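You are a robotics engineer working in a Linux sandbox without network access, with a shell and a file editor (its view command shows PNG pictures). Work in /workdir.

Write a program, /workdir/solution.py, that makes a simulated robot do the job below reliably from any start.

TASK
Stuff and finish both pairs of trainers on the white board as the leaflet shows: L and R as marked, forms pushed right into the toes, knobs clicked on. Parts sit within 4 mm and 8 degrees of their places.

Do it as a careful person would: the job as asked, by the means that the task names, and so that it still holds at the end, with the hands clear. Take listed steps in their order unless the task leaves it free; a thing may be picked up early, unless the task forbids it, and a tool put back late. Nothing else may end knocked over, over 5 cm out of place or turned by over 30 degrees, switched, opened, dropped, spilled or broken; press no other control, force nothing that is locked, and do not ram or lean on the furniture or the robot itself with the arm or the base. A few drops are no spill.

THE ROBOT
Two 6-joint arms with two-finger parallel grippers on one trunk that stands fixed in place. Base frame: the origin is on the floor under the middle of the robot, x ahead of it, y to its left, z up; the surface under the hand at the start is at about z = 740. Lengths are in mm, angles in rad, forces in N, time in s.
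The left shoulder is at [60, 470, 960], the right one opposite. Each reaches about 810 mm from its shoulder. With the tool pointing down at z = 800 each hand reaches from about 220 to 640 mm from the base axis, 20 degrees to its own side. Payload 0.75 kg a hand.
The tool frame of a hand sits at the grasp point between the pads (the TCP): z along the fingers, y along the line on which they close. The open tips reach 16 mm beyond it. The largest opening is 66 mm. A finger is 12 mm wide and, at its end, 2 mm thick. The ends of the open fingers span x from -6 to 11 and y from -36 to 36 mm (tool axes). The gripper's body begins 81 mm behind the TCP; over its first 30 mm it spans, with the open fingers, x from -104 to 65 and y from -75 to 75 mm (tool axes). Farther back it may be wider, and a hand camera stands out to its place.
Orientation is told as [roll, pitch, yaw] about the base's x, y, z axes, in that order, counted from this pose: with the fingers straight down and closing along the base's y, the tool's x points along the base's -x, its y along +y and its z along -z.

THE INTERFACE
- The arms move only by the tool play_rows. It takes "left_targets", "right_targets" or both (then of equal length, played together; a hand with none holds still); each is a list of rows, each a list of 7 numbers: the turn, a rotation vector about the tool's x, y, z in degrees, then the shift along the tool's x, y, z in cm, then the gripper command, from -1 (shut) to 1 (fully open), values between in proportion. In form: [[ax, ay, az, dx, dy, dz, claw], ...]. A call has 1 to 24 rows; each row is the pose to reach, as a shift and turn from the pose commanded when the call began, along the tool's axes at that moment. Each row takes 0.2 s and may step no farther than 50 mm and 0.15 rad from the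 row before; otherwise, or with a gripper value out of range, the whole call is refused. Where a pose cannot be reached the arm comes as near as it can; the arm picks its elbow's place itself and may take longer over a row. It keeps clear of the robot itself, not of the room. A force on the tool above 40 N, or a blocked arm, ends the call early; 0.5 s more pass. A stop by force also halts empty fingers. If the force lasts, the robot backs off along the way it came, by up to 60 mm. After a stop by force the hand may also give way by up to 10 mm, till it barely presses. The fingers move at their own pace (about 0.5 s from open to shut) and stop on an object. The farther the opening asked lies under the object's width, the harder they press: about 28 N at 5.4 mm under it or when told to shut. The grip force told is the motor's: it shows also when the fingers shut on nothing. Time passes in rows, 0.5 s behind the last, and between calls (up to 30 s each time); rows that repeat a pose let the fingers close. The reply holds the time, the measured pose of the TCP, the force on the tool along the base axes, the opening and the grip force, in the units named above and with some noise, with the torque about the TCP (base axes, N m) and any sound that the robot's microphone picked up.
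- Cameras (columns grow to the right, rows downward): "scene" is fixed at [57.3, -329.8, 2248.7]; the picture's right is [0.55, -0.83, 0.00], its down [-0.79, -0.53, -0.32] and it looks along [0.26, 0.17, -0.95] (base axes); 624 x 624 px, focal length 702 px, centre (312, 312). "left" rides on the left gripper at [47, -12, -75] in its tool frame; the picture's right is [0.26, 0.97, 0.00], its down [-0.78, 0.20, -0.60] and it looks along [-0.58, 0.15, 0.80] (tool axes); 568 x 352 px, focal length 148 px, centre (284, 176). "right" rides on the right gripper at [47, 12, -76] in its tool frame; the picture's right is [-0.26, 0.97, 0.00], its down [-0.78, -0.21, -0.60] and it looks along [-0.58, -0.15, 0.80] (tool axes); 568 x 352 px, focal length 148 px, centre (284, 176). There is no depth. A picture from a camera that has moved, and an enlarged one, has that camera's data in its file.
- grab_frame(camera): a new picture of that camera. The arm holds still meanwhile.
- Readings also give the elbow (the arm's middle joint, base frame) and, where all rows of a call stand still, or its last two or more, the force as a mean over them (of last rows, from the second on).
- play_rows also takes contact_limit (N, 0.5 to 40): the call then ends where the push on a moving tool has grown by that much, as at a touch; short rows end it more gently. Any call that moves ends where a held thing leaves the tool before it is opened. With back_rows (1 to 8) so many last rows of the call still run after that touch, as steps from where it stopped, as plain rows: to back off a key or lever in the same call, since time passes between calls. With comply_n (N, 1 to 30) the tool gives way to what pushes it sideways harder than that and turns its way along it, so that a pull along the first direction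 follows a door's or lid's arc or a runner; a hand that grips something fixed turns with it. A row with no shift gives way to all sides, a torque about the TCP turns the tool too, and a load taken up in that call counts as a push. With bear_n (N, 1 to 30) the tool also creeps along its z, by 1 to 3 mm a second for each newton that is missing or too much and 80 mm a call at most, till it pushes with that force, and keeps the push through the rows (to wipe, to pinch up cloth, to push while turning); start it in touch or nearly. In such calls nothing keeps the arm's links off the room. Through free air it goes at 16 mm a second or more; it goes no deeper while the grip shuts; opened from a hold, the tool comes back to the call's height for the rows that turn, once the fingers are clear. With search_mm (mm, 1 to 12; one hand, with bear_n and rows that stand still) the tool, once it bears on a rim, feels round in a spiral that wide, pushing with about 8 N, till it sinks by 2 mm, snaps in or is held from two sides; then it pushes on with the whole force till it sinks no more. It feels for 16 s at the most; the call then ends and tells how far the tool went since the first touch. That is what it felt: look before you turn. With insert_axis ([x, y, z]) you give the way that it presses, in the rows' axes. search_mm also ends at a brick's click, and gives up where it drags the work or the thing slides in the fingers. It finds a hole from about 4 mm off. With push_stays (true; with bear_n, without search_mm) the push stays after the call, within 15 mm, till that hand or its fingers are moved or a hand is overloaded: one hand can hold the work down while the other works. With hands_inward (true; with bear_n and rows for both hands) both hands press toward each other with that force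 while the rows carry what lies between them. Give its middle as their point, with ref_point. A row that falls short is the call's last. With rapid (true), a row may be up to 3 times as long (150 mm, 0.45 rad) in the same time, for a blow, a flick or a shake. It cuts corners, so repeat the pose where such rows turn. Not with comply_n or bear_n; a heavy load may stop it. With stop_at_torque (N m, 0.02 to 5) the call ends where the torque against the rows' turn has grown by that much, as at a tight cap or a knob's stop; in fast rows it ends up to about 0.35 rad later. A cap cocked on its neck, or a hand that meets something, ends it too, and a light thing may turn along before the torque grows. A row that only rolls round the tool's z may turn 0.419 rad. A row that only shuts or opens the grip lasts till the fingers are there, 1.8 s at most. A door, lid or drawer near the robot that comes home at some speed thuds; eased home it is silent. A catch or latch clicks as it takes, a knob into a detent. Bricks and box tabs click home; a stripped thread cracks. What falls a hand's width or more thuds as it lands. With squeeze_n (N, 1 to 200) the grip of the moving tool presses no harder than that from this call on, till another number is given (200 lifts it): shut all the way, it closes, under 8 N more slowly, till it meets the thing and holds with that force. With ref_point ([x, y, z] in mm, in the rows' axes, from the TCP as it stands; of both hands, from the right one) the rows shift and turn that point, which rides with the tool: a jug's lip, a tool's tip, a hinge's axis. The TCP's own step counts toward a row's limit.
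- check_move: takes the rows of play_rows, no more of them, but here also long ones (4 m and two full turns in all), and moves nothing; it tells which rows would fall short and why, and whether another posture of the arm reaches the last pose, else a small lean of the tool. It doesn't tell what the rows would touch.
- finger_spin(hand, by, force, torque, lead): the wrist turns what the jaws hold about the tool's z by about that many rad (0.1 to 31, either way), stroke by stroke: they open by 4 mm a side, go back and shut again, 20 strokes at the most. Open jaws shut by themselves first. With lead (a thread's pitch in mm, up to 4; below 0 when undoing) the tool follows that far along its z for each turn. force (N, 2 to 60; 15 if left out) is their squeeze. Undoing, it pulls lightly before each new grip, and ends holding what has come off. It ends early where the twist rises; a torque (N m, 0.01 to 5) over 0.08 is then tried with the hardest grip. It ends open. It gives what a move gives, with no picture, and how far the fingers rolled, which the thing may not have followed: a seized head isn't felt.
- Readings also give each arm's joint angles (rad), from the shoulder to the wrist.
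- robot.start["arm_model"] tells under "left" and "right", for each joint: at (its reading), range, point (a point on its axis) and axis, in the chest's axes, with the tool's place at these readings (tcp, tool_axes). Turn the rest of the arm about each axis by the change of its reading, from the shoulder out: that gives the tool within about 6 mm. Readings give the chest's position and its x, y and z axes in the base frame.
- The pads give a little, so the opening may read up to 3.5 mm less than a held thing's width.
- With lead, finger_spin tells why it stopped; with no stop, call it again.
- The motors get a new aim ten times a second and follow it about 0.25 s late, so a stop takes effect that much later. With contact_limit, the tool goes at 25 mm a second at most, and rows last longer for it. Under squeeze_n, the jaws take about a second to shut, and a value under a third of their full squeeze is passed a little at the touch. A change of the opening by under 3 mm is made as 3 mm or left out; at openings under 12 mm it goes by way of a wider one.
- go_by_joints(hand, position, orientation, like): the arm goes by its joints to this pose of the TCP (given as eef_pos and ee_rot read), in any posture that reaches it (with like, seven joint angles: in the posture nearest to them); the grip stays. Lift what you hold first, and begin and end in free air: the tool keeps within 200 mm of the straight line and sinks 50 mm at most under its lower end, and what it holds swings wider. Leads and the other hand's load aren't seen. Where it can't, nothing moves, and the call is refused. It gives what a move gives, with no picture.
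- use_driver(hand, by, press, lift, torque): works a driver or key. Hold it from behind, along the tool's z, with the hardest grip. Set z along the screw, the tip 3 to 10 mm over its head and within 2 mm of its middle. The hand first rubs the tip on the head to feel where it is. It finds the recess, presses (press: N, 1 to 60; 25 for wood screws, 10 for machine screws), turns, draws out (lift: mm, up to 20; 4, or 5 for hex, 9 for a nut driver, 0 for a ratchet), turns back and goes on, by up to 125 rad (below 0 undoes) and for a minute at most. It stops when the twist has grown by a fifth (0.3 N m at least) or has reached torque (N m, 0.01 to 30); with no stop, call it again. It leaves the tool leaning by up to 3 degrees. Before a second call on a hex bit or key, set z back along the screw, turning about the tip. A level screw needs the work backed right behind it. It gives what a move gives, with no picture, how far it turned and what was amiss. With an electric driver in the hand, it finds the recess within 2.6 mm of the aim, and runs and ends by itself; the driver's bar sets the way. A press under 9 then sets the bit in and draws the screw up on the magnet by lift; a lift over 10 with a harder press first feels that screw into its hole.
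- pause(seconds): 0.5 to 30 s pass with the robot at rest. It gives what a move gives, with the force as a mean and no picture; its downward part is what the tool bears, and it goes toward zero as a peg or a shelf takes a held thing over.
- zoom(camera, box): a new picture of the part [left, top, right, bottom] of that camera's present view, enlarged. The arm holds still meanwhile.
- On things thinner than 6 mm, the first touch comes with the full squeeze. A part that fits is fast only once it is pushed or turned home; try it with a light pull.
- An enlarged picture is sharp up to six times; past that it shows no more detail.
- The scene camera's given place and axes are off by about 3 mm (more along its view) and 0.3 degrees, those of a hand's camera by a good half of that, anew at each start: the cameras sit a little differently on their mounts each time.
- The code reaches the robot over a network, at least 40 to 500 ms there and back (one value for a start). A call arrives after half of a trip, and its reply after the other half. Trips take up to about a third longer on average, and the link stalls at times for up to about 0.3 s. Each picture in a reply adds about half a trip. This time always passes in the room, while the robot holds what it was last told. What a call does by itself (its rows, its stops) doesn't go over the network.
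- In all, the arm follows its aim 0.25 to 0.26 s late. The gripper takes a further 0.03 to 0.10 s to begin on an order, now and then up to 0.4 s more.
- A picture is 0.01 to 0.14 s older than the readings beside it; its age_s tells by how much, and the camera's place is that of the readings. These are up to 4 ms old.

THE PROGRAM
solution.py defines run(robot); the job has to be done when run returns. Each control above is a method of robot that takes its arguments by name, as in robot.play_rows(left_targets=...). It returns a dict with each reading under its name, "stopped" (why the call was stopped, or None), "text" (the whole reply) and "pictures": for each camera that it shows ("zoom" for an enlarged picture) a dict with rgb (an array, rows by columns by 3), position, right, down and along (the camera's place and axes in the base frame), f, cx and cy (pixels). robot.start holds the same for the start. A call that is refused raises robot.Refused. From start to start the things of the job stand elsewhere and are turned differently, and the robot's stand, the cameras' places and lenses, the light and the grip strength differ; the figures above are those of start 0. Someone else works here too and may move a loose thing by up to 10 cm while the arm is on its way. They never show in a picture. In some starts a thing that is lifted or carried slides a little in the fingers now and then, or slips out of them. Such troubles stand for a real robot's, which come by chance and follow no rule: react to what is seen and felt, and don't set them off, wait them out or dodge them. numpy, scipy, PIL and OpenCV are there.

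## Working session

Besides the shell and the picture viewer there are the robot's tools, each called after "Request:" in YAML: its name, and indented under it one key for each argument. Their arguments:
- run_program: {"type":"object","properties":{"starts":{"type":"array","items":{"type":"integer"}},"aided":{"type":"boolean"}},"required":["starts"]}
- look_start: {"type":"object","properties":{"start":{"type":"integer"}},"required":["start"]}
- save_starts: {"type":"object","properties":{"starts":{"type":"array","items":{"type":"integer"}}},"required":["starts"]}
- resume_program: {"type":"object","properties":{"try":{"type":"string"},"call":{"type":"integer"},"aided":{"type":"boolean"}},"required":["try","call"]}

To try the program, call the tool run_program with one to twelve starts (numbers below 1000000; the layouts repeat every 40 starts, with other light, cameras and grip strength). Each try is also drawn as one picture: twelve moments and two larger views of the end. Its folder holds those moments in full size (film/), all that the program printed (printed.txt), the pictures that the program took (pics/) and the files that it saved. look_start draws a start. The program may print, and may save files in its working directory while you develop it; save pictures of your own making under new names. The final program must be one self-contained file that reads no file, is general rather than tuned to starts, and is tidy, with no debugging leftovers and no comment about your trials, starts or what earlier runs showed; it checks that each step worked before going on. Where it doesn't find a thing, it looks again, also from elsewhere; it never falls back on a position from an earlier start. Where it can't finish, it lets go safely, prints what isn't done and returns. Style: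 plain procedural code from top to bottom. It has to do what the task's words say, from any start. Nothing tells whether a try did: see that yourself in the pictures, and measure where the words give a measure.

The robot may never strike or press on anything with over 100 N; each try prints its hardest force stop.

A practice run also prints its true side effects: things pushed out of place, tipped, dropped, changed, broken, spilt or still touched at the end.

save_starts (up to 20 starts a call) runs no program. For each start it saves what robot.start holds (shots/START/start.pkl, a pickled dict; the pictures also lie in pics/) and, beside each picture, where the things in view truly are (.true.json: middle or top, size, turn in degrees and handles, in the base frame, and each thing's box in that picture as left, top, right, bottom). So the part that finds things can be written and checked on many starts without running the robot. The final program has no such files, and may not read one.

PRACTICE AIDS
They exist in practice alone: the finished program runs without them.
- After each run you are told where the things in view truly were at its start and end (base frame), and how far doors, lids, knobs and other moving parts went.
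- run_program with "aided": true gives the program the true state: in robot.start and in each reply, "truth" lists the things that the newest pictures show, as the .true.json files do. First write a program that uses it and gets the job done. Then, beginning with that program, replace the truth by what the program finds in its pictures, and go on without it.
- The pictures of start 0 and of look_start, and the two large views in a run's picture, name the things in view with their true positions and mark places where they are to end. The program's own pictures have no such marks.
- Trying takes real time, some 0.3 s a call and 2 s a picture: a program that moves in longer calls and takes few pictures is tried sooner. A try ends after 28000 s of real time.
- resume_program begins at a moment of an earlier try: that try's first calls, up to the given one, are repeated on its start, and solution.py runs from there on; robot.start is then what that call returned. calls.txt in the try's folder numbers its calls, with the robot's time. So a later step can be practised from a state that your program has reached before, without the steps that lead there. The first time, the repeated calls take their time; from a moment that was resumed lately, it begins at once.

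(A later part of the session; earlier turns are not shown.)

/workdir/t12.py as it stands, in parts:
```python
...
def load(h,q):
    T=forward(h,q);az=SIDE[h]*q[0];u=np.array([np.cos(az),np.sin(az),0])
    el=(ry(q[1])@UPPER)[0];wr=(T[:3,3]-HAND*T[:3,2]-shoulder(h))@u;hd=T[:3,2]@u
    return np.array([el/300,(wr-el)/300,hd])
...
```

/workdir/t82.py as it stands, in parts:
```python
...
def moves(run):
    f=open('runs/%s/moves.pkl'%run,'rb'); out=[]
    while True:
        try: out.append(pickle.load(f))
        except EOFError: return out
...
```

```bash
cd /workdir; cat src/6_plan.py src/5_room.py; cat exp/job.py | head -120
```

```text
# ---------------------------------------------------------------- grips
# A grip is the hand's pose in the frame of the thing.

HOVER = 55.0
TABLE_EDGE = -232.0


def pinch(x, z, toward, lean):
    """Fingers closing level about an upright axis at x, with their lowest corner at height z."""
    s = np.sin(lean)
    return flat(x, 0, toward, z) @ shift(10 * s, 0, 5 * abs(s)) @ tool((0, 0, 0), 0.0, lean) @ inv(TIP)


def grip_set(poses, costs, widths, opening, parting=None, finishing=None):
    """Grips with their costs, the widths that the fingers may read, and their opening before and after.

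    Only the first few (finishing) can bring the thing to its goal.
    """
    return SimpleNamespace(poses=poses, costs=costs, widths=widths, opening=opening, parting=parting or opening,
                           finishing=finishing or len(poses))


def grips_of(thing):
    if thing.kind == "form":
        lean, roll = grid((40, 47, 54), (0, 180)).T
        from_behind = tool((6.5, 0, 8), 0.0, lean * DEG, roll * DEG) @ inv(TIP)
        upright = pinch(4, 4, *grid((0, 180), (0, 20)).T * DEG)
        costs = np.r_[(lean - 40) / 14 + roll / 180, np.full(len(upright), 0.2)]
        return grip_set(np.r_[from_behind, upright], costs, (49, 59), 66, finishing=len(from_behind))
    if thing.kind == "card":
        face, lean, skew = grid((0, 180), (25, *range(32, 61, 4)), (0, -6, 6, -12, 12, -17, 17, -21, 21)).T * DEG
        s = np.sin(skew)
        poses = pose(rz(face) @ ry(-lean) @ rx(skew) @ DOWN, (0, 0, 71.5)) @ shift(-2, -4 * s, 25 * abs(s) - 11)
        return grip_set(poses, (lean - 0.7) ** 2 + (6 / np.tan(lean) ** 2 + 8) * skew ** 2, (43, 55), 66, 58)
    toward, lean = grid(np.arange(0, 360, 15), (-35, -20, 0, 12, 24, 30, 35, 40, 46, 54)).T * DEG
    costs = 2 * (lean - 0.2) ** 2
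    if thing.kind == "ring":
        return grip_set(pinch(0, 8, toward, lean), costs, (22.5, 28.5), 35, 30)
    if thing.kind == "knob":
        return grip_set(pinch(0, 1.5, toward, lean), costs, (22.5, 28.5), 35)
    if thing.knob:
        return grip_set(pinch(POST[0], KNOB_ON + 0.5, toward, lean), costs, (22.5, 28.5), 35)
    return grip_set(pinch(POST[0], 68, toward, lean), costs, (16, 22.5), 33)


def stand_grips():
    """Grips on the card's stand, the fingers reaching down on both sides of the card."""
    toward, lean = grid((90, 270), (-20, -10, 0, 12, 24, 35)).T * DEG
    return grip_set(pinch(0, 2, toward, lean), 2 * lean ** 2, (10, 18), 34)


# ---------------------------------------------------------------- places
# A place is the path of a thing's poses from free air to where it is let go, and what using it costs.

def place(path, cost=0.0):
    return SimpleNamespace(path=np.array(path), cost=cost)


def from_over(T, cost=0.0, height=HOVER):
    return place([shift(z=height) @ T, T], cost)


def bay_pose(bay):
    return S.board @ flat(3.3, BAY_Y[bay], 0.0, BAY_FLOOR)


def form_places(shoe):
    """Nose down into the collar, then forward and rising under the tongue; rolled if the arm needs that to reach."""
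    x, z, pitch = np.array([(-78, 125, 45), (-78, 96, 45), (-67, 78, 45), (-60, 73, 45), (-52, 73, 40), (-41, 75, 36),
                            (-15, 73, 35)]).T
    return [place(shoe.pose @ shift(x, -14 * roll, z + 12 * abs(roll)) @ pose(rx(roll) @ ry(pitch * DEG)), 8 * abs(roll))
            for roll in np.array([0, -7, 7]) * DEG]


def knob_places(shoe):
    return [from_over(shoe.pose @ flat(POST[0], 0, yaw, KNOB_ON), height=30) for yaw in np.arange(24) * np.pi / 12]


def ring_places(colour):
    """Down the peg, or only part of the way where the hand has no room."""
    return [from_over(S.board @ flat(*PEGS[colour], yaw, z), (z - 18) / 10, 54 - z)
            for z, yaw in grid((18, 26, 31), np.arange(24) * np.pi / 12)]


def card_places():
    """Into the slot; where the arm falls short of that, tipped and leaning back with one corner in first."""
    tips = np.array([4, 7, 10, 12, 14, 16])
    places = []
    for face, tip, back in grid((0, 180), np.r_[0, tips, -tips], range(0, 22, 3)):
        T = card_in_mouth(tip, back) @ pose(rz(face * DEG))
        rise = TABLE + SLOT_TOP + 16 - apply(T, SOLID["card"])[:, 2].min()
        places.append(from_over(T, (abs(tip) / 7.5) ** 3 + (back / 11) ** 3 + 0.05 * (abs(tip) + back), rise))
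    return places


def stand_poses(card, T):
    """Free poses on the table for the card in its stand, too near to pose T to be out of place."""
    turn, x, y = grid((0, -23, 23), (0, -14, 14), (-36, 36)).T
    poses = flat(T[0, 3] + x, T[1, 3] + y, heading(T) + turn * DEG, TABLE + CARD_IN_STAND)
    footprint = apply_each(poses, STAND[::5])
    free = room_without(card)[cells_of(footprint)][..., 3].max(1) < TABLE + 1
    return poses[free & (apply(inv(S.board), footprint)[..., 0].min(1) > TABLE_EDGE)]


def resting_places(thing, room, goal):
    """Free places where a thing can be set down to be taken anew, none of them its goal."""
    if thing.kind == "card":
        return []
    turns = np.arange(0, 360, 30) if thing.kind in ("shoe", "form") else [0]
    spots = [(*spot, 0) for spot in grid((-203, -185, -167, -130, -90, -45, 10, 65, 120), np.arange(-550, 551, 50), turns)]
    if thing.kind == "shoe":
        spots += list(grid([3.3], BAY_Y, (0, 180), [BAY_FLOOR]))
        spots += list(grid((-35, 0, 35), BAY_Y, (60, 90, 120, -60, -90, -120), [BOARD_TOP]))
    x, y, yaw, z = np.array(spots).T
    on_board = flat(x, y, yaw * DEG, z)
    poses, points = S.board @ on_board, SOLID[thing.kind][::11]
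    footprint = apply_each(on_board, points)
    free = room[cells_of(apply_each(poses, points))][..., 4].max(1) < TABLE + 1 + BOARD_TOP * (z > 0)
    free &= (footprint[..., 0].min(1) > TABLE_EDGE) & (abs(footprint[..., 1]).max(1) < 590)
    free &= (apart(poses, goal) > 20) | (abs(wrap(heading(poses) - heading(goal))) > 0.5)
    return [from_over(T, apart(T, thing.pose) / 600 + 0.5 * (T[2, 3] > TABLE + 12)) for T in poses[free]]


# ---------------------------------------------------------------- planning

REGRIP = 3.0


def strain(hand, paths):
    """What it costs an arm to follow paths (along the first axis): more near its limits, endless beyond them."""
    q = joints_for(hand, paths)
    slack = np.minimum(q - LOW - [0, 0, 0.06, 0, 0.08, 0], HIGH - q - [0.04, 0.008, 0.04, 0.04, 0.04, 0.04]).min(0)
    cost = np.sum([1, 3, 3, 1, 2, 1] * np.clip(1 - slack / [0.1, 0.16, 0.4, 0.2, 0.25, 0.2], 0, 1) ** 2, -1)
    return np.where((slack > 0).all(-1) & (np.ptp(q, axis=0) < 1.2).all(-1), cost, np.inf)


def crowding(gap):
    return np.where(gap < -0.1, np.inf, np.clip(10 - gap, 0, 10) ** 2 / 20 + 8 * (gap < 2.4))


def path_costs(hand, room, paths, opening):
    costs = strain(hand, paths)
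    k = np.flatnonzero(np.isfinite(costs))
    costs[k] += crowding(hand_clearance(room, hand, paths[:, k], opening).min(0))
    return costs


def cheapest_legs(costs, ends):
    """The cheapest way from place 0 to a place with a finite end cost, as its cost and up to four (from, to, hold)."""
    to_go, steps = ends, []
    for _ in range(4):
        onward = costs + to_go[:, None]
        through = costs + onward.min(0) + REGRIP
        hold, better = through.argmin(1), through.min(1) < to_go
        steps.append((better, hold, onward.argmin(0)[hold]))
        to_go = np.minimum(to_go, through.min(1))
    legs, here = [], 0
    for better, hold, to in steps[::-1]:
        if better[here]:
            legs.append((here, to[here], hold[here]))
            here = to[here]
    return to_go[0], legs


def plan(thing, goals, host=None, grips=None):
    """The first leg of the best way to get a thing to one of its goals, or None.

    A hold is a hand with a grip. The host is the thing that it goes into, which the fingers may come close to.
    """
    grips, room = grips or grips_of(thing), room_without(thing)
    inner_room = room if host is None else room_without(thing, host)
    hands = np.repeat(list(SIDE), len(grips.costs))
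    held, cargo = np.tile(grips.poses, (2, 1, 1)), SOLID[thing.kind][::7]
    places, costs, checked = [], [], set()

    def add(more):
        for spot in more:
            paths = spot.path[:, None] @ grips.poses
            places.append(spot)
            costs.append(np.concatenate([strain(hand, paths) + (grips.costs + spot.cost) / 2 for hand in SIDE]))

    def check(i):
        checked.add(i)
        around, opening = (inner_room, grips.parting) if 0 < i <= len(goals) else (room, grips.opening)
        for hand in SIDE:
            k = np.flatnonzero(np.isfinite(costs[i]) & (hands == hand))
            gaps = hand_clearance(around, hand, places[i].path[1:, None] @ held[k], opening)
            costs[i][k] += crowding(gaps.min(0))

    def way(a, b, k):
        ends = [joints_for(hands[k], places[i].path[0] @ held[k]) for i in (a, b)]
        return route(hands[k], *ends, room, grips.widths[1], apply(inv(held[k]), cargo), thing.kind == "shoe")

    def best():
        for _ in range(300):
            ends = np.array([spot.cost / 2 if 0 < i <= len(goals) else np.inf for i, spot in enumerate(places)])
            cost, legs = cheapest_legs(np.array(costs), ends)
            fresh = {i for leg in legs for i in leg[:2]} - checked
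            for i in fresh:
                check(i)
            if not fresh:
                blocked = [leg for leg in legs if way(*leg) is None]
                if not blocked:
                    return cost, legs
                costs[blocked[0][1]][blocked[0][2]] = np.inf
        return np.inf, []

    add([from_over(thing.pose), *goals])
    for cost in costs[1:]:
        cost.reshape(2, -1)[:, grips.finishing:] = np.inf
    cost, legs = best()
    if cost > 2 * REGRIP:
        add(resting_places(thing, room, goals[0].path[-1]))
        cost, legs = best()
    if not legs:
        return None
    _, to, k = legs[0]
    return SimpleNamespace(thing=thing, cost=cost, hand=str(hands[k]), grip=held[k], grips=grips, path=places[to].path,
                           last=len(legs) == 1)


def cost_with(card, T, thing, places):
    """What it would cost the arms to bring a thing to one of its places if the card stood at pose T."""
    now, card.pose = card.pose, T
    leg = plan(thing, places)
    card.pose = now
    return np.inf if leg is None else leg.cost


def plan_nudge(card):
    """The cost, the hand and its poses that best push the card upright where it leans back in the slot."""
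    x, y, _ = apply(inv(S.board) @ card.pose, [0, 0, 66])
    short, toward, lean = grid(range(3, 14, 2), (25, 30, 35, 40), (48, 52, 56)).T
    room, found = room_without(card), []
    for hand, side in SIDE.items():
        fingers = tool((0, y - 18 * side, 88), side * toward * DEG, lean * DEG) @ inv(TIP)
        paths = S.board @ np.array([shift(x - 14, 0, 45) @ fingers, shift(x - 14, 0, 8) @ fingers, shift(SLOT - short) @ fingers])
        costs = path_costs(hand, room, paths, 0) + short
        found.append((costs.min(), hand, paths[:, costs.argmin()]))
    return min(found, key=lambda f: f[0])


# Paths of the shut fingertips in a shoe: x, y toward the little toe, z and forward lean in degrees.
# A stroke presses on the form and drags it. The push goes in behind it and lifts the tongue as it follows.
# Both bear toward the little toe, whose wall guides the form to the middle.
STROKES = [((-55, 0, 125, lean), (-59, 0, 58, lean), (-59, 0, 41, lean), (-30, 1, 45, lean), (-35, 0, 64, lean + 5),
            (-56, 0, 40, lean), (-49, 0, 37, lean + 3), (-42, 1, 36, 15), (-34, 2, 36, 18), (-27, 3, 36, 20)) for lean in (10, 1)]
TONGUE_ARC = np.array([(-21.5, 24, 22), (-18, 28, 26), (-14, 33, 30), (-10.5, 38, 34), (-7.5, 42, 37), (-3, 43, 38)])
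FIRST_PUSH, FULL_PUSH = (-18, -11.5, 2), (-18, -7.5, 2)
FORM_HOME, FORM_AHEAD, FORM_GAIN = 45.4, 61.0, 1.65


def push_steps(meet, depth, drift):
    """The push that meets the form at x = meet, goes on to x = depth and bears aside by drift on the way."""
    x = np.interp(range(5), (0, 2, 4), (-21.5, meet, depth))
    z, lean = (np.interp(x, TONGUE_ARC[:, 0], column) for column in TONGUE_ARC.T[1:])
    arc = np.c_[x, drift * np.array([-0.3, -0.3, -0.3, 0.2, 0.7]), z, lean]
    eased = arc[-1] + (-3.5, -0.4 * drift, 2, 0)
    return [(-44, 0, 90, 20), (-44, 0, 60, 20), (-44, 0, 41, 20), (-27, 1, 39, 20), (-32, 0, 39, 20), (-32, 0, 25, 18),
            *arc, eased, arc[-1] + (-0.5, 0, 0.5, 1), eased, (-35, 0, 48, 22)]


def finger_path(side, steps, aside, yaw):
    """The hand's poses in a shoe for a path of the fingertips, leaning aside and turned about the collar."""
    x, y, z, lean = np.array(steps, float).T
    turned = shift(x - 12, y * OUTWARD[side], 56) @ pose(rz(yaw) @ rx(aside)) @ shift(12, 0, (z - 56) / np.cos(aside))
    return turned @ tool((0, 0, 0), 0.0, lean * DEG, np.pi) @ inv(TIP)


def plan_fingers(shoe, choices):
    """The cost, the hand and its poses in the shoe that best follow one of the paths."""
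    ways = grid(range(len(choices)), np.arange(-24, 25, 6) * DEG, np.arange(-21, 22, 7) * DEG)
    paths = np.stack([finger_path(shoe.side, choices[int(i)], aside, yaw) for i, aside, yaw in ways], 1)
    room, found = room_without(shoe), []
    for hand in SIDE:
        costs = path_costs(hand, room, shoe.pose @ paths, 0) + ways[:, 0] + 20 * ways[:, 1] ** 2 + 15 * ways[:, 2] ** 2
        found.append((costs.min(), hand, paths[:, costs.argmin()]))
    return min(found, key=lambda f: f[0])


def stuffing_cost(shoe, T):
    """What it would cost the arms to stuff a shoe that stood at pose T; endless if the fingers must lean far aside.

    The bays are served from the left, so the forms on that side have to be used up first.
    """
    forms = [form for form in known("form") if form.pose[1, 3] > S.board[1, 3]] or known("form")
    now, shoe.pose = shoe.pose, T
    fingers = plan_fingers(shoe, STROKES)[0] + plan_fingers(shoe, [push_steps(*FULL_PUSH)])[0]
    legs = [plan(form, form_places(shoe), shoe) for form in forms if fingers < 4]
    shoe.pose = now
    return 4 * fingers + min([leg.cost for leg in legs if leg is not None], default=np.inf)


def work_places(shoe):
    """Free places beside the board, the toe against its edge, for a shoe that cannot be stuffed in its bay."""
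    x, side = grid((-60, -20, 20, 60), (-1, 1)).T
    poses, body = S.board @ flat(x, 313 * side, -side * np.pi / 2, 0), SOLID["shoe"][::11]
    free = room_without(shoe)[cells_of(apply_each(poses, body[body[:, 0] < 95]))][..., 4].max(1) < TABLE + 1
    return [from_over(T, stuffing_cost(shoe, T)) for T in poses[free]]


# ---------------------------------------------------------------- keeping clear
# The room is a map of heights. Widened by each radius, it tells how far a point is from everything.

CELL, MAP_CORNER, MAP_SHAPE = 2.5, np.array([-100.0, -900.0]), (440, 720)
RADII = np.array([0, 2.5, 5, 7.5, 10, 15, 20], np.float32)


def shell(low, high, step=10.0):
    points = block(low, high, step)
    return points[((points == low) | (points == high)).any(1)]


def hand_shape(hand, opening):
    """Points on the fingers, their rail, the two cameras and the wrist, in the tool frame."""
    fingers = [(x, side * (opening / 2 + y), 16 - s) for s in range(0, 90, 6) for side in (-1, 1)
               for x in np.linspace(max(-3 - 0.47 * s, -28), min(7 + 0.38 * s, 33), 2 + s // 12)
               for y in np.linspace(0, min(2 + 0.45 * s, 32), 2 + s // 18)]
    y = 12 * SIDE[hand]
    return np.vstack([fingers, shell((-25, -80, -99), (28, 80, -73)), shell((-112, -25, -138), (-55, 25, -95)),
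                      shell((38, y - 12, -95), (65, y + 12, -70)), shell((-35, -35, -220), (22, 35, -99), 14)])


def bare_room():
    """The heights of the table, the board, the leaflet, the benches beside and the robot's stand."""
    cells = MAP_CORNER + CELL * grid(*map(np.arange, MAP_SHAPE))
    x, y = (apply(inv(S.board), np.c_[cells, np.zeros(len(cells))])[:, :2]).T
    from_base = np.hypot(cells[:, 0] - 60, abs(cells[:, 1]) - 470)
    layers = [BOARD_TOP * ((abs(x) < 129) & (abs(y) < 203)), SLOT_TOP * ((abs(x - SLOT) < 8) & (abs(y) < 31)),
              PEG_TOP * (np.hypot(x - PEGS["black"][0], abs(y) - PEGS["black"][1]) < 5),
              np.clip(2.1 * (x - 135), 0, 290) * (abs(y) < 320), 100 * (abs(y) > 680), 600 * (x > 400),
              (PLATE[1] - TABLE) * (cells[:, 0] < PLATE[0]), 120 * (from_base < 110), 230 * (from_base < 70)]
    return TABLE + np.max(layers, axis=0).reshape(MAP_SHAPE).astype(np.float32)


def cells_of(points):
    i = np.clip(((points[..., :2] - MAP_CORNER) / CELL + 0.5).astype(int), 0, np.array(MAP_SHAPE) - 1)
    return i[..., 0], i[..., 1]


def room_without(*left_out, floor=0.0):
    """The widened height maps with all things but some, and nothing lower than floor over the table."""
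    heights = np.maximum(S.room, np.float32(TABLE + floor))
    for thing in S.things:
        if all(thing is not other for other in left_out):
            points = solid_of(thing)
            np.maximum.at(heights, cells_of(points), points[:, 2].astype(np.float32))
    discs = [cv2.getStructuringElement(cv2.MORPH_ELLIPSE, (int(2 * r / CELL) + 1,) * 2) for r in RADII]
    return np.stack([cv2.dilate(heights, disc) for disc in discs], -1)


def clearance(room, poses, points, lift=0.0):
    """How far the points stay from everything at each pose, up to the largest radius."""
    placed = apply_each(poses, points).astype(np.float32)
    over = (placed[..., 2] + np.float32(lift))[..., None] - room[cells_of(placed)]
    return np.minimum(over, RADII).max(-1).min(-1)


def hand_clearance(room, hand, poses, opening):
    """The hand's clearance; the fingertips may come right down to what they reach for."""
    points = hand_shape(hand, opening)
    return clearance(room, poses, points, np.clip(0.2 * (points[:, 2] + 24), 0, 8))


# ---------------------------------------------------------------- routes through free air

def raised_path(hand, start, end, rise, turn):
    """Up by rise, across and down. With a turn the hand keeps its tilt, else the wrist's joints turn evenly."""
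    u = np.linspace(-0.25, 1.25, 73)
    t, up = np.clip(u, 0, 1), np.clip(3 - 4 * abs(u - 0.5), 0, 1)
    even = start + t[:, None] * (end - start)
    poses = forward(hand, even)
    w = wrist(hand, poses)
    longest = max(norm(w).max(), 590)
    w[:, 2] += rise * up
    w *= np.minimum(1, longest / norm(w))[:, None]
    R = poses[:, :3, :3]
    if turn is not None:
        R = rz(turn * t) @ R[0]
        R = Rotation.from_rotvec(t[:, None] * rotvec(poses[-1] @ pose(R[-1].T))).as_matrix() @ R
    path = inverse(hand, pose(R, shoulder(hand) + w + HAND * R[..., 2]))
    return path if turn is not None else np.c_[path[:, :3], even[:, 3:]]


def route(hand, start, end, room, opening, cargo=None, level=False):
    """The lowest clear way between two postures as rows of joint angles, slower near things; or None."""
    turns = [None]
    if level:
        short = heading(forward(hand, end) @ inv(forward(hand, start)))
        turns = [short, short - 2 * np.pi * np.sign(short)]
    for rise in (0, 25, 55, 90, 130, 190):
        for turn in turns:
            path = raised_path(hand, start, end, rise, turn)
            if not allowed(path).all() and allowed(start) or abs(np.diff(path, axis=0)).max() > 0.45:
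                continue
            poses = true_tool(hand, path)
            gaps = hand_clearance(room, hand, poses, opening)
            if cargo is not None:
                gaps = np.minimum(gaps, clearance(room, poses, cargo))
            if gaps[12:-12].min() < 10 or gaps[:12].min() < min(gaps[0], 10) - 3 or gaps[-12:].min() < min(gaps[-1], 10) - 3:
                continue
            pace = np.max([apart(poses[1:], poses[:-1]) / np.clip(2.2 * gaps[1:], 16, 44),
                           norm(rotvec(inv(poses[:-1]) @ poses[1:])) / 0.13, abs(np.diff(path, axis=0)).max(1) / 0.25], 0)
            along = np.r_[0, np.cumsum(pace + 1e-6)]
            return resample(path, along, np.linspace(0, along[-1], int(along[-1]) + 2)[1:])
    return None
# full job with logging; RESUME = (run, checkpoint) continues from a checkpoint
def nearest_truth(kind, p):
    name = {'shoe': 'trainer'}.get(kind, kind)
    ts = truths(name) if S.robot.truth else []
    return min(ts, key=lambda t: norm(np.array(t['centre']) - p)) if ts else None
MID = dict(shoe=47, form=16, knob=5.75, ring=7, card=37.5, stand=9)
def vs_truth(kind, T):
    p = apply(T, [0, 0, MID[kind]]); t = nearest_truth(kind, p)
    if t is None: return ''
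    c = np.array(t['centre']) + OFF
    yaw = wrap(heading(T) - (t['yaw'] + 90) * DEG) / DEG
    if kind == 'card': yaw = (yaw + 90) % 180 - 90
    return 'truth-me %s' % np.round(c - p, 1) + (' yaw %.1f' % -yaw if kind in ('shoe', 'form', 'card') else '') + ' tilt %d/%d' % (t['tilt'], np.arccos(min(1, T[2, 2])) / DEG)
def rel(T):
    D = inv(S.board) @ T
    return '(%.1f %.1f %.1f @%.1f)' % (*D[:3, 3], heading(D) / DEG)
OFF = np.zeros(3)
def wrapped(name, after=None, before=None):
    f = globals()[name]
    def g(*a, **k):
        if before: before(*a)
        out = f(*a, **k)
        if after: after(out, *a)
        return out
    g.__name__ = name
    globals()[name] = g
LAST = {}; MOVES = open('moves.pkl', 'wb')
def in_shoe(shoe):
    if not S.robot.truth: return ''
    s = nearest_truth('shoe', shoe.pose[:3, 3] + [0, 0, 47]); f = nearest_truth('form', apply(shoe.pose, [10, 0, 35]))
    if s is None: return ''
    out = 'shoe %s tilt %d' % (rel(shift(*OFF) @ true_pose(s)), s['tilt'])
    if f is not None:
        c = apply(inv(true_pose(s)), f['centre'])
        if norm(c) < 120 and abs(c[1]) < 40: c[1] += {'L': -0.7, 'R': 0.7}[shoe.side]; out += ' form %s yaw %.0f tilt %d' % (np.round(c, 1), wrap((f['yaw'] - s['yaw']) * DEG) / DEG, f['tilt'])
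    return out
BY_TRUTH = True
def true_form(shoe):
    if not S.robot.truth: return None
    s = nearest_truth('shoe', shoe.pose[:3, 3] + [0, 0, 47]); f = nearest_truth('form', apply(shoe.pose, [10, 0, 35]))
    if s is None or f is None: return None
    F = shift(y=-0.7 * OUTWARD[shoe.side]) @ inv(true_pose(s)) @ true_pose(f)
    return F if norm(F[:2, 3]) < 70 else None
def peek(hand, tag):
    if AIDED: keep(look(hand, box_corners(where(hand), (-50, -55, -10), (50, 55, 60))), tag)
def set_off():
    global OFF
    d = [apply(t.pose, [0, 0, MID[t.kind]]) - nearest_truth(t.kind, t.pose[:3, 3])['centre'] for t in S.things if t.kind in ('knob', 'ring', 'form')] if S.robot.truth else []
    if d and not hasattr(S, 'off'): S.off = np.r_[np.median(d, 0)[:2], 0]
    OFF = getattr(S, 'off', OFF)
def tcard():
    t = truths('card') if S.robot.truth else []; t = [x for x in t if 'stand' not in x['name']]
    return '%s tilt %d yaw %d' % (apply(inv(S.board), np.array(t[0]['centre']) + OFF).round(1), t[0]['tilt'], t[0]['yaw']) if t else 'unseen'
def cstate(T):
    D = inv(S.board) @ T; z = D[:3, 2]
    return '%s tip %.1f back %.1f yaw %.1f' % (apply(D, [0, 0, 37.5]).round(1), np.arcsin(z[1]) / DEG, -np.arcsin(z[0]) / DEG, (heading(D) / DEG + 90) % 180 - 90)
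def instrument():
    wrapped('fingers_into', lambda o, *a: LAST.update(hand=o[0]))
    wrapped('fingertip', lambda p, hand, shoe: LAST.setdefault('tips', []).append('%.1f,%.0f,%.0f' % tuple(p)))
    wrapped('push_form', lambda o, b: log('  pushed', o, ' '.join(LAST.pop('tips', [])), 'next', np.round(S.pushes.get(b, 0), 1)))
    wrapped('look', lambda v, *a: LAST.update(view=v))
    wrapped('align', lambda f, *a: LAST.update(al=f))
    def after_depth(d, v, shoe):
        v.thing = pickle.loads(pickle.dumps(shoe)); keep(v, 'arch'); log('  RESULT seen', d is not None and '%.1f,%.1f,%.1f' % (*d[:2, 3], heading(d) / DEG), in_shoe(shoe))
    wrapped('form_in', after_depth)
    wrapped('look_over_table', lambda v: keep(v, 'table'))
    wrapped('refine', lambda f, *a: LAST.update(fit=f))
    wrapped('calibrate', lambda o, h: log('cal', h, len(S.arm[h].sightings), np.round([norm((true_tool(h, q) @ true_seat(h))[:3, 3] - seen[:3, 3]) for q, seen, w in S.arm[h].sightings], 1)))
    def after_survey(o):
        if AIDED: look('scene'); set_off()
        log('survey', all_found(), rel(np.eye(4)), ' '.join(name_of(t).replace(' ', '_') + rel(t.pose) for t in S.things) if not all_found() else '', 'off', OFF)
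    wrapped('survey', after_survey)
    wrapped('look_from_above', lambda v, spot: (log('lookout', spot, v is not None), v is not None and keep(v, 'lookout')))
    def after_sight(ok, hand, thing, *a):
        v, f = LAST['view'], LAST['fit']; v.thing = pickle.loads(pickle.dumps(thing)); v.before = LAST['pose']; v.board = S.board; keep(v, 'sight_' + thing.kind)
        log('  sight', name_of(thing), ok, '%d/%d' % (f.met, f.shown), rel(thing.pose), 'moved %s' % np.round((thing.pose - LAST['pose'])[:2, 3], 1), vs_truth(thing.kind, thing.pose))
    wrapped('sight', after_sight, lambda hand, thing, *a: LAST.update(pose=thing.pose))
    wrapped('go_over', before=lambda leg: log(' leg', name_of(leg.thing), 'cost %.1f' % leg.cost, leg.hand, int(np.argmin(abs(leg.grips.poses - leg.grip).sum((1, 2)))), 'to', rel(leg.path[-1]), '' if leg.last else 'REGRIP'))
    def held(leg, tag):
        peek(leg.hand, tag); log('  ' + tag, 'width', S.arm[leg.hand].width, 'q', S.arm[leg.hand].q, vs_truth(leg.thing.kind, where(leg.hand) @ inv(leg.grip)) if AIDED else '')
    wrapped('fetch', lambda o, leg: held(leg, 'held'))
    wrapped('seek', lambda T, leg, b, d: (log('  seek FAILED') if T is None else log('  seek aside', np.round((T - b @ leg.grip)[:2, 3], 1), 'lag %.1f' % (where(leg.hand) - T)[2, 3]), held(leg, 'in')))
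    wrapped('let_go', before=lambda leg, T, away: log('  let go', diff(where(leg.hand), T @ leg.grip), S.arm[leg.hand].width))
    def after_drag(o, b):
        tips = ' '.join(LAST.pop('tips', []))
        if AIDED: peek(LAST['hand'], 'collar')
        log('  dragged', tips, 'COLLAR', in_shoe(shoe_of(b)))
    wrapped('drag_form', after_drag)
    wrapped('plan_fingers', lambda o, *a: log('  fingers', '%.1f' % o[0], o[1]))
    def after_tip(p, hand, shoe):
        peek(hand, 'tip'); log('  tip', np.round(p, 1), in_shoe(shoe))
    wrapped('come_down', lambda o, hand, T: LAST.update(down=T))
    wrapped('take', before=lambda leg, *a: LAST.update(leg=leg))
    def rec_before(hand, path, *a): LAST['mv'] = dict(hand=hand, q0=S.arm[hand].q.copy(), aim0=S.arm[hand].aim.copy(), path=np.array(path), load=S.arm[hand].load, who=[f.name for f in traceback.extract_stack()[-8:-2] if f.name != 'g'], call=S.robot.n, clock=S.robot.clock)
    def rec_after(o, hand, path, *a): pickle.dump(dict(LAST['mv'], q=S.arm[hand].q, aim=S.arm[hand].aim, F=S.robot.last.get(hand + '_ft_force'), w=S.arm[hand].width), MOVES); MOVES.flush()
    wrapped('follow', rec_after, rec_before)
    wrapped('survey', before=lambda: log('RECOVER', *[h + ' ' + diff(where(h), LAST['down']) for h in SIDE if 'down' in LAST and apart(where(h), LAST['down']) < 40]))
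    wrapped('measure_grip', lambda o, leg: (keep(LAST['view'], 'grip'), log('  grip', '%d/%d' % (LAST['al'].met, LAST['al'].shown), diff(inv(leg.grip), inv(LAST['grip'])))), lambda leg: LAST.update(grip=leg.grip))
    wrapped('dip', lambda ok, leg, end, rim: leg.thing.kind == 'card' and log('  card to', cstate(end), ok, 'q', joints_for(leg.hand, end @ leg.grip)))
    wrapped('depth_in_mouth', lambda ok, leg: log('  mouth', ok, cstate(where(leg.hand) @ inv(leg.grip)), '| truth', tcard()))
    wrapped('match_card', lambda f, *a: (LAST.update(fit=f), log('  card seen', cstate(f.pose), '| truth', tcard())))
    wrapped('nudge_card', before=lambda c: log('  NUDGE'))
    global print
    print = lambda *a: (log(*a), _print(*a))
def experiment(robot):
    global AIDED
    AIDED = bool(robot.start.get('truth')) or RESUME is not None and FORCE_AIDED
    if RESUME:
        restore(robot, '/workdir/runs/%s/ck_%02d.pkl' % RESUME); first = RESUME[1]; set_off(); S.missed_at = getattr(S, 'missed_at', None)
        S.stand_was = getattr(S, 'stand_was', None); S.knobbed = getattr(S, 'knobbed', {b for b in range(4) if shoe_of(b).knob}); S.stands = getattr(S, 'stands', {b: shoe_of(b).pose for b in range(4)}); S.things = [t for t in S.things if t.kind != 'stand']
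        S.felt = getattr(S, 'felt', set(S.stuffed)); S.pushes = getattr(S, 'pushes', {})
    else:
        start_arms(Counter(robot)); start_cameras(); S.things = []; S.stuffed = set(); S.knobbed = set(); S.stands = {}; S.felt = set(); S.pushes = {}; S.missed_at = S.stand_was = None; first = 0
    instrument()
    if 'trial' in globals(): return trial()
    steps = list_steps()
    for i in range(first, min(len(steps), STOP)):
        if i > first: checkpoint('%02d' % i)
        log('STEP', i, steps[i][1].__name__, steps[i][2:], 'cpu %.0f' % time.process_time())
        if i == 0: persist(find_board)
```

```bash
cd /workdir; grep -n -B6 -A3 "miss the form" runs/078_start213/log.txt | grep -v "lookout\|fingers [0-9]" | cut -c1-200 | head -70
```

```text
109-[303] CHECKPOINT 12 call 303 clock 543.9
110-[303] STEP 12 put_form (1,) cpu 19
111-[303]  leg form cost 4.6 left 1 to (-12.2 52.0 81.0 @-1.4) 
112-[307]   sight form True 34/64 (-172.5 278.8 -0.0 @5.7) moved [-0.4  0.2] truth-me [0.3 0.4 0. ] yaw -0.5 tilt 0/0
113-[314]   let go dp [ 4.  -0.8  3. ] dr [ 0.2 -1.2 -0.3] 42.1
114:[316] Trouble: the fingers miss the form
115-[316] RECOVER
116-[327] survey True (-536.3 -123.1 -740.0 @0.2)  off [0.39 7.15 0.  ]
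117-[327]  leg form cost 5.6 left 1 to (-12.2 52.0 81.0 @-1.4) 
118-[330]   sight form True 45/64 (-169.5 277.6 -0.0 @5.4) moved [ 3.  -1.3] truth-me [0.2 0.7 0. ] yaw -0.2 tilt 0/0
119-[333]   let go dp [ 1.9 -2.2  0.8] dr [ 0.4 -0.5 -1.1] 48.6
120:[335] Trouble: the fingers miss the form
121-[335] RECOVER
122-[346] survey True (-536.3 -123.1 -740.0 @0.2)  off [0.39 7.15 0.  ]
123-[346]  leg form cost 4.3 left 1 to (-12.2 52.0 81.0 @-1.4) 
124-[349]   sight form True 35/64 (-179.1 278.2 -0.0 @-1.4) moved [-9.7  0.7] truth-me [-0.1 -0.   0. ] yaw -0.4 tilt 0/0
125-[355]   let go dp [ 2.3 -0.5  1.3] dr [ 0.2 -1.  -0.5] 44.3
126:[357] Trouble: the fingers miss the form
127-[357] RECOVER
128-[368] survey True (-536.3 -123.1 -740.0 @0.2)  off [0.39 7.15 0.  ]
129-[368]  leg form cost 6.2 left 6 to (-185.0 300.0 0.0 @60.0) REGRIP
```

```bash
cd /workdir; sed -n 304,318p runs/078_start213/calls.txt | cut -c1-250; ls runs/078_start213 | head -50 | tr '\n' ' '; grep -h "held width" runs/078_start2*/log.txt | awk '{print $4}' | sort -n | awk '$1>45' | tr '\n' ' '
```

```text
304 552.6 s play_rows
305 555.3 s play_rows
306 557.9 s play_rows
307 558.2 s zoom
308 560.2 s play_rows
309 561.5 s play_rows
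310 562.7 s play_rows
311 563.9 s play_rows
312 565.2 s play_rows
313 566.8 s play_rows
314 568.5 s play_rows
315 570.9 s play_rows
316 573.1 s play_rows
317 578.8 s play_rows
318 583.0 s play_rows
calls.txt ck_01.pkl ck_02.pkl ck_03.pkl ck_04.pkl ck_05.pkl ck_06.pkl ck_07.pkl ck_08.pkl ck_09.pkl ck_10.pkl ck_11.pkl ck_12.pkl ck_13.pkl ck_14.pkl ck_15.pkl ck_16.pkl ck_17.pkl ck_18.pkl ck_19.pkl ck_20.pkl ck_21.pkl ck_22.pkl ck_23.pkl ck_24.pkl ck_25.pkl ck_26.pkl ck_27.pkl ck_28.pkl ck_29.pkl ck_30.pkl ck_31.pkl ck_32.pkl ck_33.pkl ck_34.pkl ck_35.pkl ck_36.pkl ck_37.pkl ck_38.pkl ck_39.pkl ck_40.pkl ck_41.pkl ck_42.pkl ck_43.pkl film film.png log.txt moves.pkl pics printed.txt 48.8 48.8 48.9 48.9 48.9 49.0 49.4 49.4 49.6 50.1 50.8 53.3 54.0 54.0 54.0 54.1 54.1 54.2 54.3 54.3 54.3 54.5 54.5 54.5 54.5 54.5 54.5 54.5 54.5 54.5 54.5 54.5 54.6 54.6 54.6 54.6 54.6 54.6 54.6 54.6 54.6 54.6 54.6 54.6 54.6 54.6 54.6 54.7 54.7 54.7 54.7 54.7 54.7 54.7 54.7 54.8 54.8 54.8 54.8 54.8 54.8 54.9 54.9 
```

```bash
cd /workdir; cat sh.py; grep -n "FORM" src/4_things.py | head -20; python3 - <<'E'
import pickle
f=open('/workdir/runs/078_start213/moves.pkl','rb')
import numpy as np
np.set_printoptions(precision=3,suppress=True,linewidth=200)
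while True:
    try: m=pickle.load(f)
    except EOFError: break
    if 305<=m['call']<=316 or 329<=m['call']<=334: print(m['call'],m['who'][-3:],m['q'],m['path'][-1]-m['q'],m['F'],m['w'])
E
```

```text
"python3 sh.py cols scale RUN/vNNNN ... : sheet of kept views"
exec(open('/workdir/off.py').read())
ims=[]
for a in sys.argv[3:]:
  for p in sorted(glob.glob(f'/workdir/runs/{a}*.pkl')):
    v=getview(p); im=img(v,.6,mask='-m' in a)
    if im.shape[0]>400: im=cv2.resize(im,(568,568),interpolation=cv2.INTER_AREA)[108:460]
    ims.append(cv2.putText(im.copy(),p.split('/')[-2][4:]+' '+p.split('/')[-1][1:-4],(4,16),0,.55,(255,255,0),1))
util.sheet(ims,'/workdir/w/a.png',int(sys.argv[1]),float(sys.argv[2]))
307 ['take', 'come_down', 'glide'] [ 0.495  0.339  2.677 -2.497  0.59  -0.096] [ 0.     0.008 -0.001  0.001  0.008 -0.002] [-5.0, 3.6, 9.5] 65.6
308 ['come_down', 'settle', 'glide'] [ 0.495  0.34   2.676 -2.499  0.593 -0.094] [-0.     0.006 -0.     0.003  0.005 -0.005] [-3.9, 3.8, 8.8] 65.6
309 ['come_down', 'settle', 'glide'] [ 0.486  0.344  2.675 -2.517  0.593 -0.089] [ 0.006  0.006  0.002  0.015  0.007 -0.005] [-4.7, 0.4, 8.9] 65.6
310 ['come_down', 'settle', 'glide'] [ 0.489  0.349  2.677 -2.521  0.608 -0.082] [ 0.005  0.002  0.003  0.016 -0.004 -0.008] [5.1, -0.7, 7.3] 65.6
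311 ['come_down', 'settle', 'glide'] [ 0.496  0.352  2.678 -2.508  0.606 -0.077] [-0.001  0.001  0.004  0.002  0.001 -0.008] [1.6, -1.6, 2.1] 65.6
312 ['take', 'come_down', 'glide'] [ 0.491  0.401  2.669 -2.549  0.635 -0.046] [ 0.004  0.009 -0.002  0.007  0.005  0.004] [-6.3, 3.2, 8.9] 65.6
315 ['take', 'let_go', 'glide'] [ 0.492  0.116  2.683 -2.22   0.439 -0.415] [ 0.001 -0.002  0.002  0.009  0.004 -0.013] [6.0, -5.7, -11.8] 65.6
316 ['clear_hands', 'park', 'travel'] [-1.298 -0.323  2.042 -0.     1.424 -0.001] [ 0.     0.004 -0.005  0.    -0.     0.003] [0.5, 0.1, 3.7] 65.6
330 ['take', 'come_down', 'glide'] [ 0.485  0.342  2.667 -2.505  0.584 -0.103] [ 0.006  0.007 -0.     0.007  0.006 -0.003] [-6.6, 0.8, 9.3] 65.6
331 ['take', 'come_down', 'glide'] [ 0.496  0.41   2.657 -2.539  0.637 -0.062] [-0.005  0.001  0.    -0.005 -0.004  0.012] [-4.4, 2.8, 8.8] 65.6
334 ['take', 'let_go', 'glide'] [ 0.488  0.124  2.673 -2.222  0.434 -0.422] [ 0.002 -0.     0.003 -0.002  0.007 -0.001] [7.0, -5.5, -11.1] 65.6
```

```bash
cd /workdir; ls runs/078_start213/*.pkl runs/078_start213/pics | grep -v ck_ | head -5; ls runs/078_start213/ -R | grep -i "v03[0-7]" | head -20; sed -n 1,140p src/4_things.py
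```

```text
runs/078_start213/moves.pkl
runs/078_start213/v0045_table.pkl
runs/078_start213/v0048_sight_shoe.pkl
runs/078_start213/v0055_held.pkl
runs/078_start213/v0065_sight_shoe.pkl
v0303_sight_shoe.pkl
v0307_sight_form.pkl
v0326_table.pkl
v0330_sight_form.pkl
v0345_table.pkl
v0349_sight_form.pkl
v0367_table.pkl
v0370_sight_form.pkl
v0378_held.pkl


# ---------------------------------------------------------------- the things
# Each kind has a solid (points on its surface) and a model that gives its edges for a view.

POST = np.array([41.4, 0, 77.6])
DISC = pose(ry(0.23), (79.6, 0, 53.9))
LABEL = np.array([-14.2, 0, 71.5])
LACES = (((16, 24, 63.2), (15.9, 14.4, 66.8), (13.8, 1.8, 68.9), (9.3, -14.7, 69.1), (6, -27, 63.9)),
         ((5.9, 27, 63.9), (4.1, 15.7, 68.6), (-0.3, -3.7, 70), (-2.6, -15.3, 69.4), (-4.1, -27, 64.3)),
         ((36.5, 11, 65.2), (30.8, 24.6, 62.4), (25.4, 29.2, 61.2), (14.7, 31.6, 61.4), (4.9, 31.6, 64.2)))
KNOB_ON = 69.2
OUTWARD = {"L": 1, "R": -1}
CARD_IN_STAND = 5.0


def block(low, high, step=2.0):
    return grid(*[np.linspace(a, b, int((b - a) / step) + 2) for a, b in zip(low, high)])


def drum(radius, height, centre=(0, 0, 0), hole=0.0):
    r, a, z = grid(np.linspace(hole, radius, 8), np.arange(48) * np.pi / 24, (0, height)).T
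    return np.c_[r * np.cos(a), r * np.sin(a), z] + centre


def shoe_solid():
    stations = [-105, -100, -90, -75, -55, -30, -10, 20, 45, 77, 97, 107, 111]
    x, u = grid(np.arange(-105, 111.1, 2), np.linspace(-1, 1, 41)).T
    y = u * np.interp(x, stations, [2, 15, 27, 35, 37.5, 35, 33.5, 38, 40, 35, 24, 14, 2])
    z = np.interp(x, stations, [40, 70, 81, 77, 65, 64, 72, 68, 63, 54, 46, 38, 30]) * (1 - 0.4 * u ** 12)
    collar = (x < -18) & (np.minimum((x + 45) / 44, 0) ** 2 + (y / 30) ** 2 < 1)
    return np.vstack([np.c_[x, y, np.where(collar, 19, z)], np.c_[x, y, 0 * z],
                      block((-111, -7, 90), (-96, 7, 94)), drum(10.3, 15.6, POST - [0, 0, 15.6])])


def form_solid():
    stations = [-51, -40, -25, -10, 5, 20, 32, 42, 48, 51]
    x, a = grid(np.r_[np.arange(-51, 44, 2.5), 44:51.1], np.linspace(0, np.pi, 41)).T
    w = np.interp(x, stations, [17.6, 20.9, 25.2, 27.4, 27.5, 25.9, 22.8, 17.4, 10, 1.5])
    h = np.interp(x, stations, [31, 33, 31.5, 28.8, 24.7, 20, 15, 10, 7, 6.5])
    return np.vstack([np.c_[x, (w - 1) * np.sign(np.cos(a)) * abs(np.cos(a)) ** 0.5, 6.3 + (h - 6.3) * np.sin(a) ** 3],
                      np.c_[x, w * np.cos(a), 0 * x], np.c_[x, w * np.sign(np.cos(a)), 0 * x + 5]])


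SOLID = {"shoe": shoe_solid(), "form": form_solid(), "knob": np.vstack([drum(13.3, 9.8), drum(12, 11.4)]),
         "ring": drum(13.2, 14, hole=7), "card": block((-1.5, -25, 0), (1.5, 25, 75))}
STAND = np.vstack([block((-18, -32, 0), (18, 32, 4)), block((-7, -30, 4), (7, 30, 19))]) - [0, 0, CARD_IN_STAND]


def outline(view, T, points, sign=1, channel=LIGHT):
    """The edges where a convex solid ends in a view."""
    uv = pixels(view, apply(T, points))[0].astype(np.float32)
    ring = cv2.convexHull(uv, returnPoints=False)[::-sign, 0]
    ring = np.r_[ring, ring[0]]
    along = np.r_[0, np.cumsum(norm(np.diff(uv[ring], axis=0)))]
    return chain(resample(points[ring], along, np.linspace(0, along[-1], 65)), 1e3, channel)


def unhidden(view, T, edges, solid):
    """The edges that a convex part of the same thing does not cover."""
    hull = cv2.convexHull(pixels(view, apply(T, solid))[0].astype(np.float32))
    return edges[[cv2.pointPolygonTest(hull, tuple(uv), False) < 0 for uv in pixels(view, apply(T, edges[:, :3]))[0]]]


def lace_edges():
    """Both sides of the light laces and of the cord around the tongue."""
    middle = np.vstack([chain(np.array(lace) * [1, side, 1], 9) for lace in LACES for side in (1, -1)])
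    across = np.c_[0.6 * np.cross([0, 0, 1], middle[:, 3:6]), np.zeros((len(middle), 4))]
    return np.vstack([middle + across, (middle - across) * [1, 1, 1, -1, -1, -1, 1]])


SHOE_MARKS = np.vstack([lace_edges(), polygon(rectangle(*LABEL[:2], 3.25, 6), LABEL[2], 2, -1, BLUE)])


def shoe_edges(shoe, view, T):
    aside = {"L": -1.6, "R": 1.6}.get(shoe.side, 0)
    marks = np.vstack([moved(shift(y=aside) @ DISC, circle(np.zeros(3), 10.1, 32, -1)), SHOE_MARKS])
    if shoe.knob:
        knob = SOLID["knob"] + [POST[0], 0, KNOB_ON]
        return np.vstack([unhidden(view, T, marks, 1.15 * knob - 0.15 * POST), outline(view, T, knob, -1)[::2]])
    return np.vstack([unhidden(view, T, marks, drum(12, 16, POST - [0, 0, 16])),
                      circle(POST, 5.86, 24, -1, RED), circle(POST, 2.3, 8, 1, RED)])


def form_edges():
    """The arch of a form's back and its skirts, as they show against a lit insole and against a shaded one."""
    half = np.array([(17.2, 0), (16.3, 3), (13.6, 13), (11.3, 21), (9.1, 26), (6.5, 28.4)])
    arch = chain(np.c_[np.full(12, -49.7), np.r_[half, half[::-1] * [-1, 1]]], 2.0)
    side = np.array([(-49.7, 17.7, 0), (-40, 20.9, 0), (-32, 23.2, 0)])
    skirts = np.vstack([chain(side * [1, -1, 1], 1.3), chain(side[::-1], 1.3)])
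    return np.vstack([arch, skirts]), np.vstack([arch[arch[:, 2] < 24] * [1, 1, 1, -1, -1, -1, 1], skirts])


def form_in(view, shoe):
    """The form's pose in the toe of a shoe, seen from behind; None if it does not show."""
    view.channels[LIGHT] = 60 * np.log(cv2.GaussianBlur(view.rgb[..., 1:].sum(2), (0, 0), 1.2) + 10)
    poses, found = shoe.pose @ shift(*grid(np.arange(20, 54), np.arange(-8, 9), [19]).T), []
    for edges in form_edges():
        T = poses[rate(view, edges, poses, 2).argmax()]
        fit = align([view], lambda *_: edges, T, [1e-4, 1e-4, 0.08, 3, 3, 0.01], (9, 7, 5, 4, 4), apply(T, [-50, 0, 0]))
        found.append((rate(view, edges, fit.pose[None], 2)[0] * fits(fit), inv(shoe.pose) @ fit.pose))
    contrast, T = max(found, key=lambda f: f[0])
    return T if contrast > 0 else None


def edges_of(thing, view, T):
    if thing.kind == "shoe":
        return shoe_edges(thing, view, T)
    if thing.kind == "knob":
        if fineness(view, T[:3, 3]) < 3:
            return circle([0, 0, 11.3], 12.4, 48, -1)
        top = circle([0, 0, 11.3], 12.0, 48, -1)
        near = top[:, :2] @ apply(inv(T), view.place[:3, 3])[:2] > 0
        return np.vstack([outline(view, T, SOLID["knob"], -1), top[near]])
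    if thing.kind == "card":
        edges = outline(view, T, grid((-1.5, 1.5), (-25, 25), (0, 75)), -1, WARM)
        return edges[apply(T, edges[:, :3])[:, 2] > ground(T[:3, 3]) + 22]
    if thing.colour == "orange":
        edges = outline(view, T, SOLID["ring"], -1, WARM)
        return np.vstack([edges[edges[:, 2] > 13], circle([0, 0, 14], 4.8, 16, 1, WARM)])
    return outline(view, T, SOLID[thing.kind])


def new_thing(kind, T, colour=None, knob=False):
    return SimpleNamespace(kind=kind, pose=T, colour=colour, side=None, knob=knob, placed=False)


def known(kind, colour=None, side=None):
    return [t for t in S.things if t.kind == kind and colour in (None, t.colour) and side in (None, t.side)]


def lacking(kind, colour=None):
    """Whether there is one more such thing than is known."""
    fitted = {"form": len(S.stuffed), "knob": len(S.knobbed)}.get(kind, 0)
    return len(known(kind, colour)) + fitted < (1 if colour else {"ring": 2, "card": 1}.get(kind, 4))


def add_thing(view, thing):
    S.things.append(thing)
    hide(view, solid_of(thing))
```

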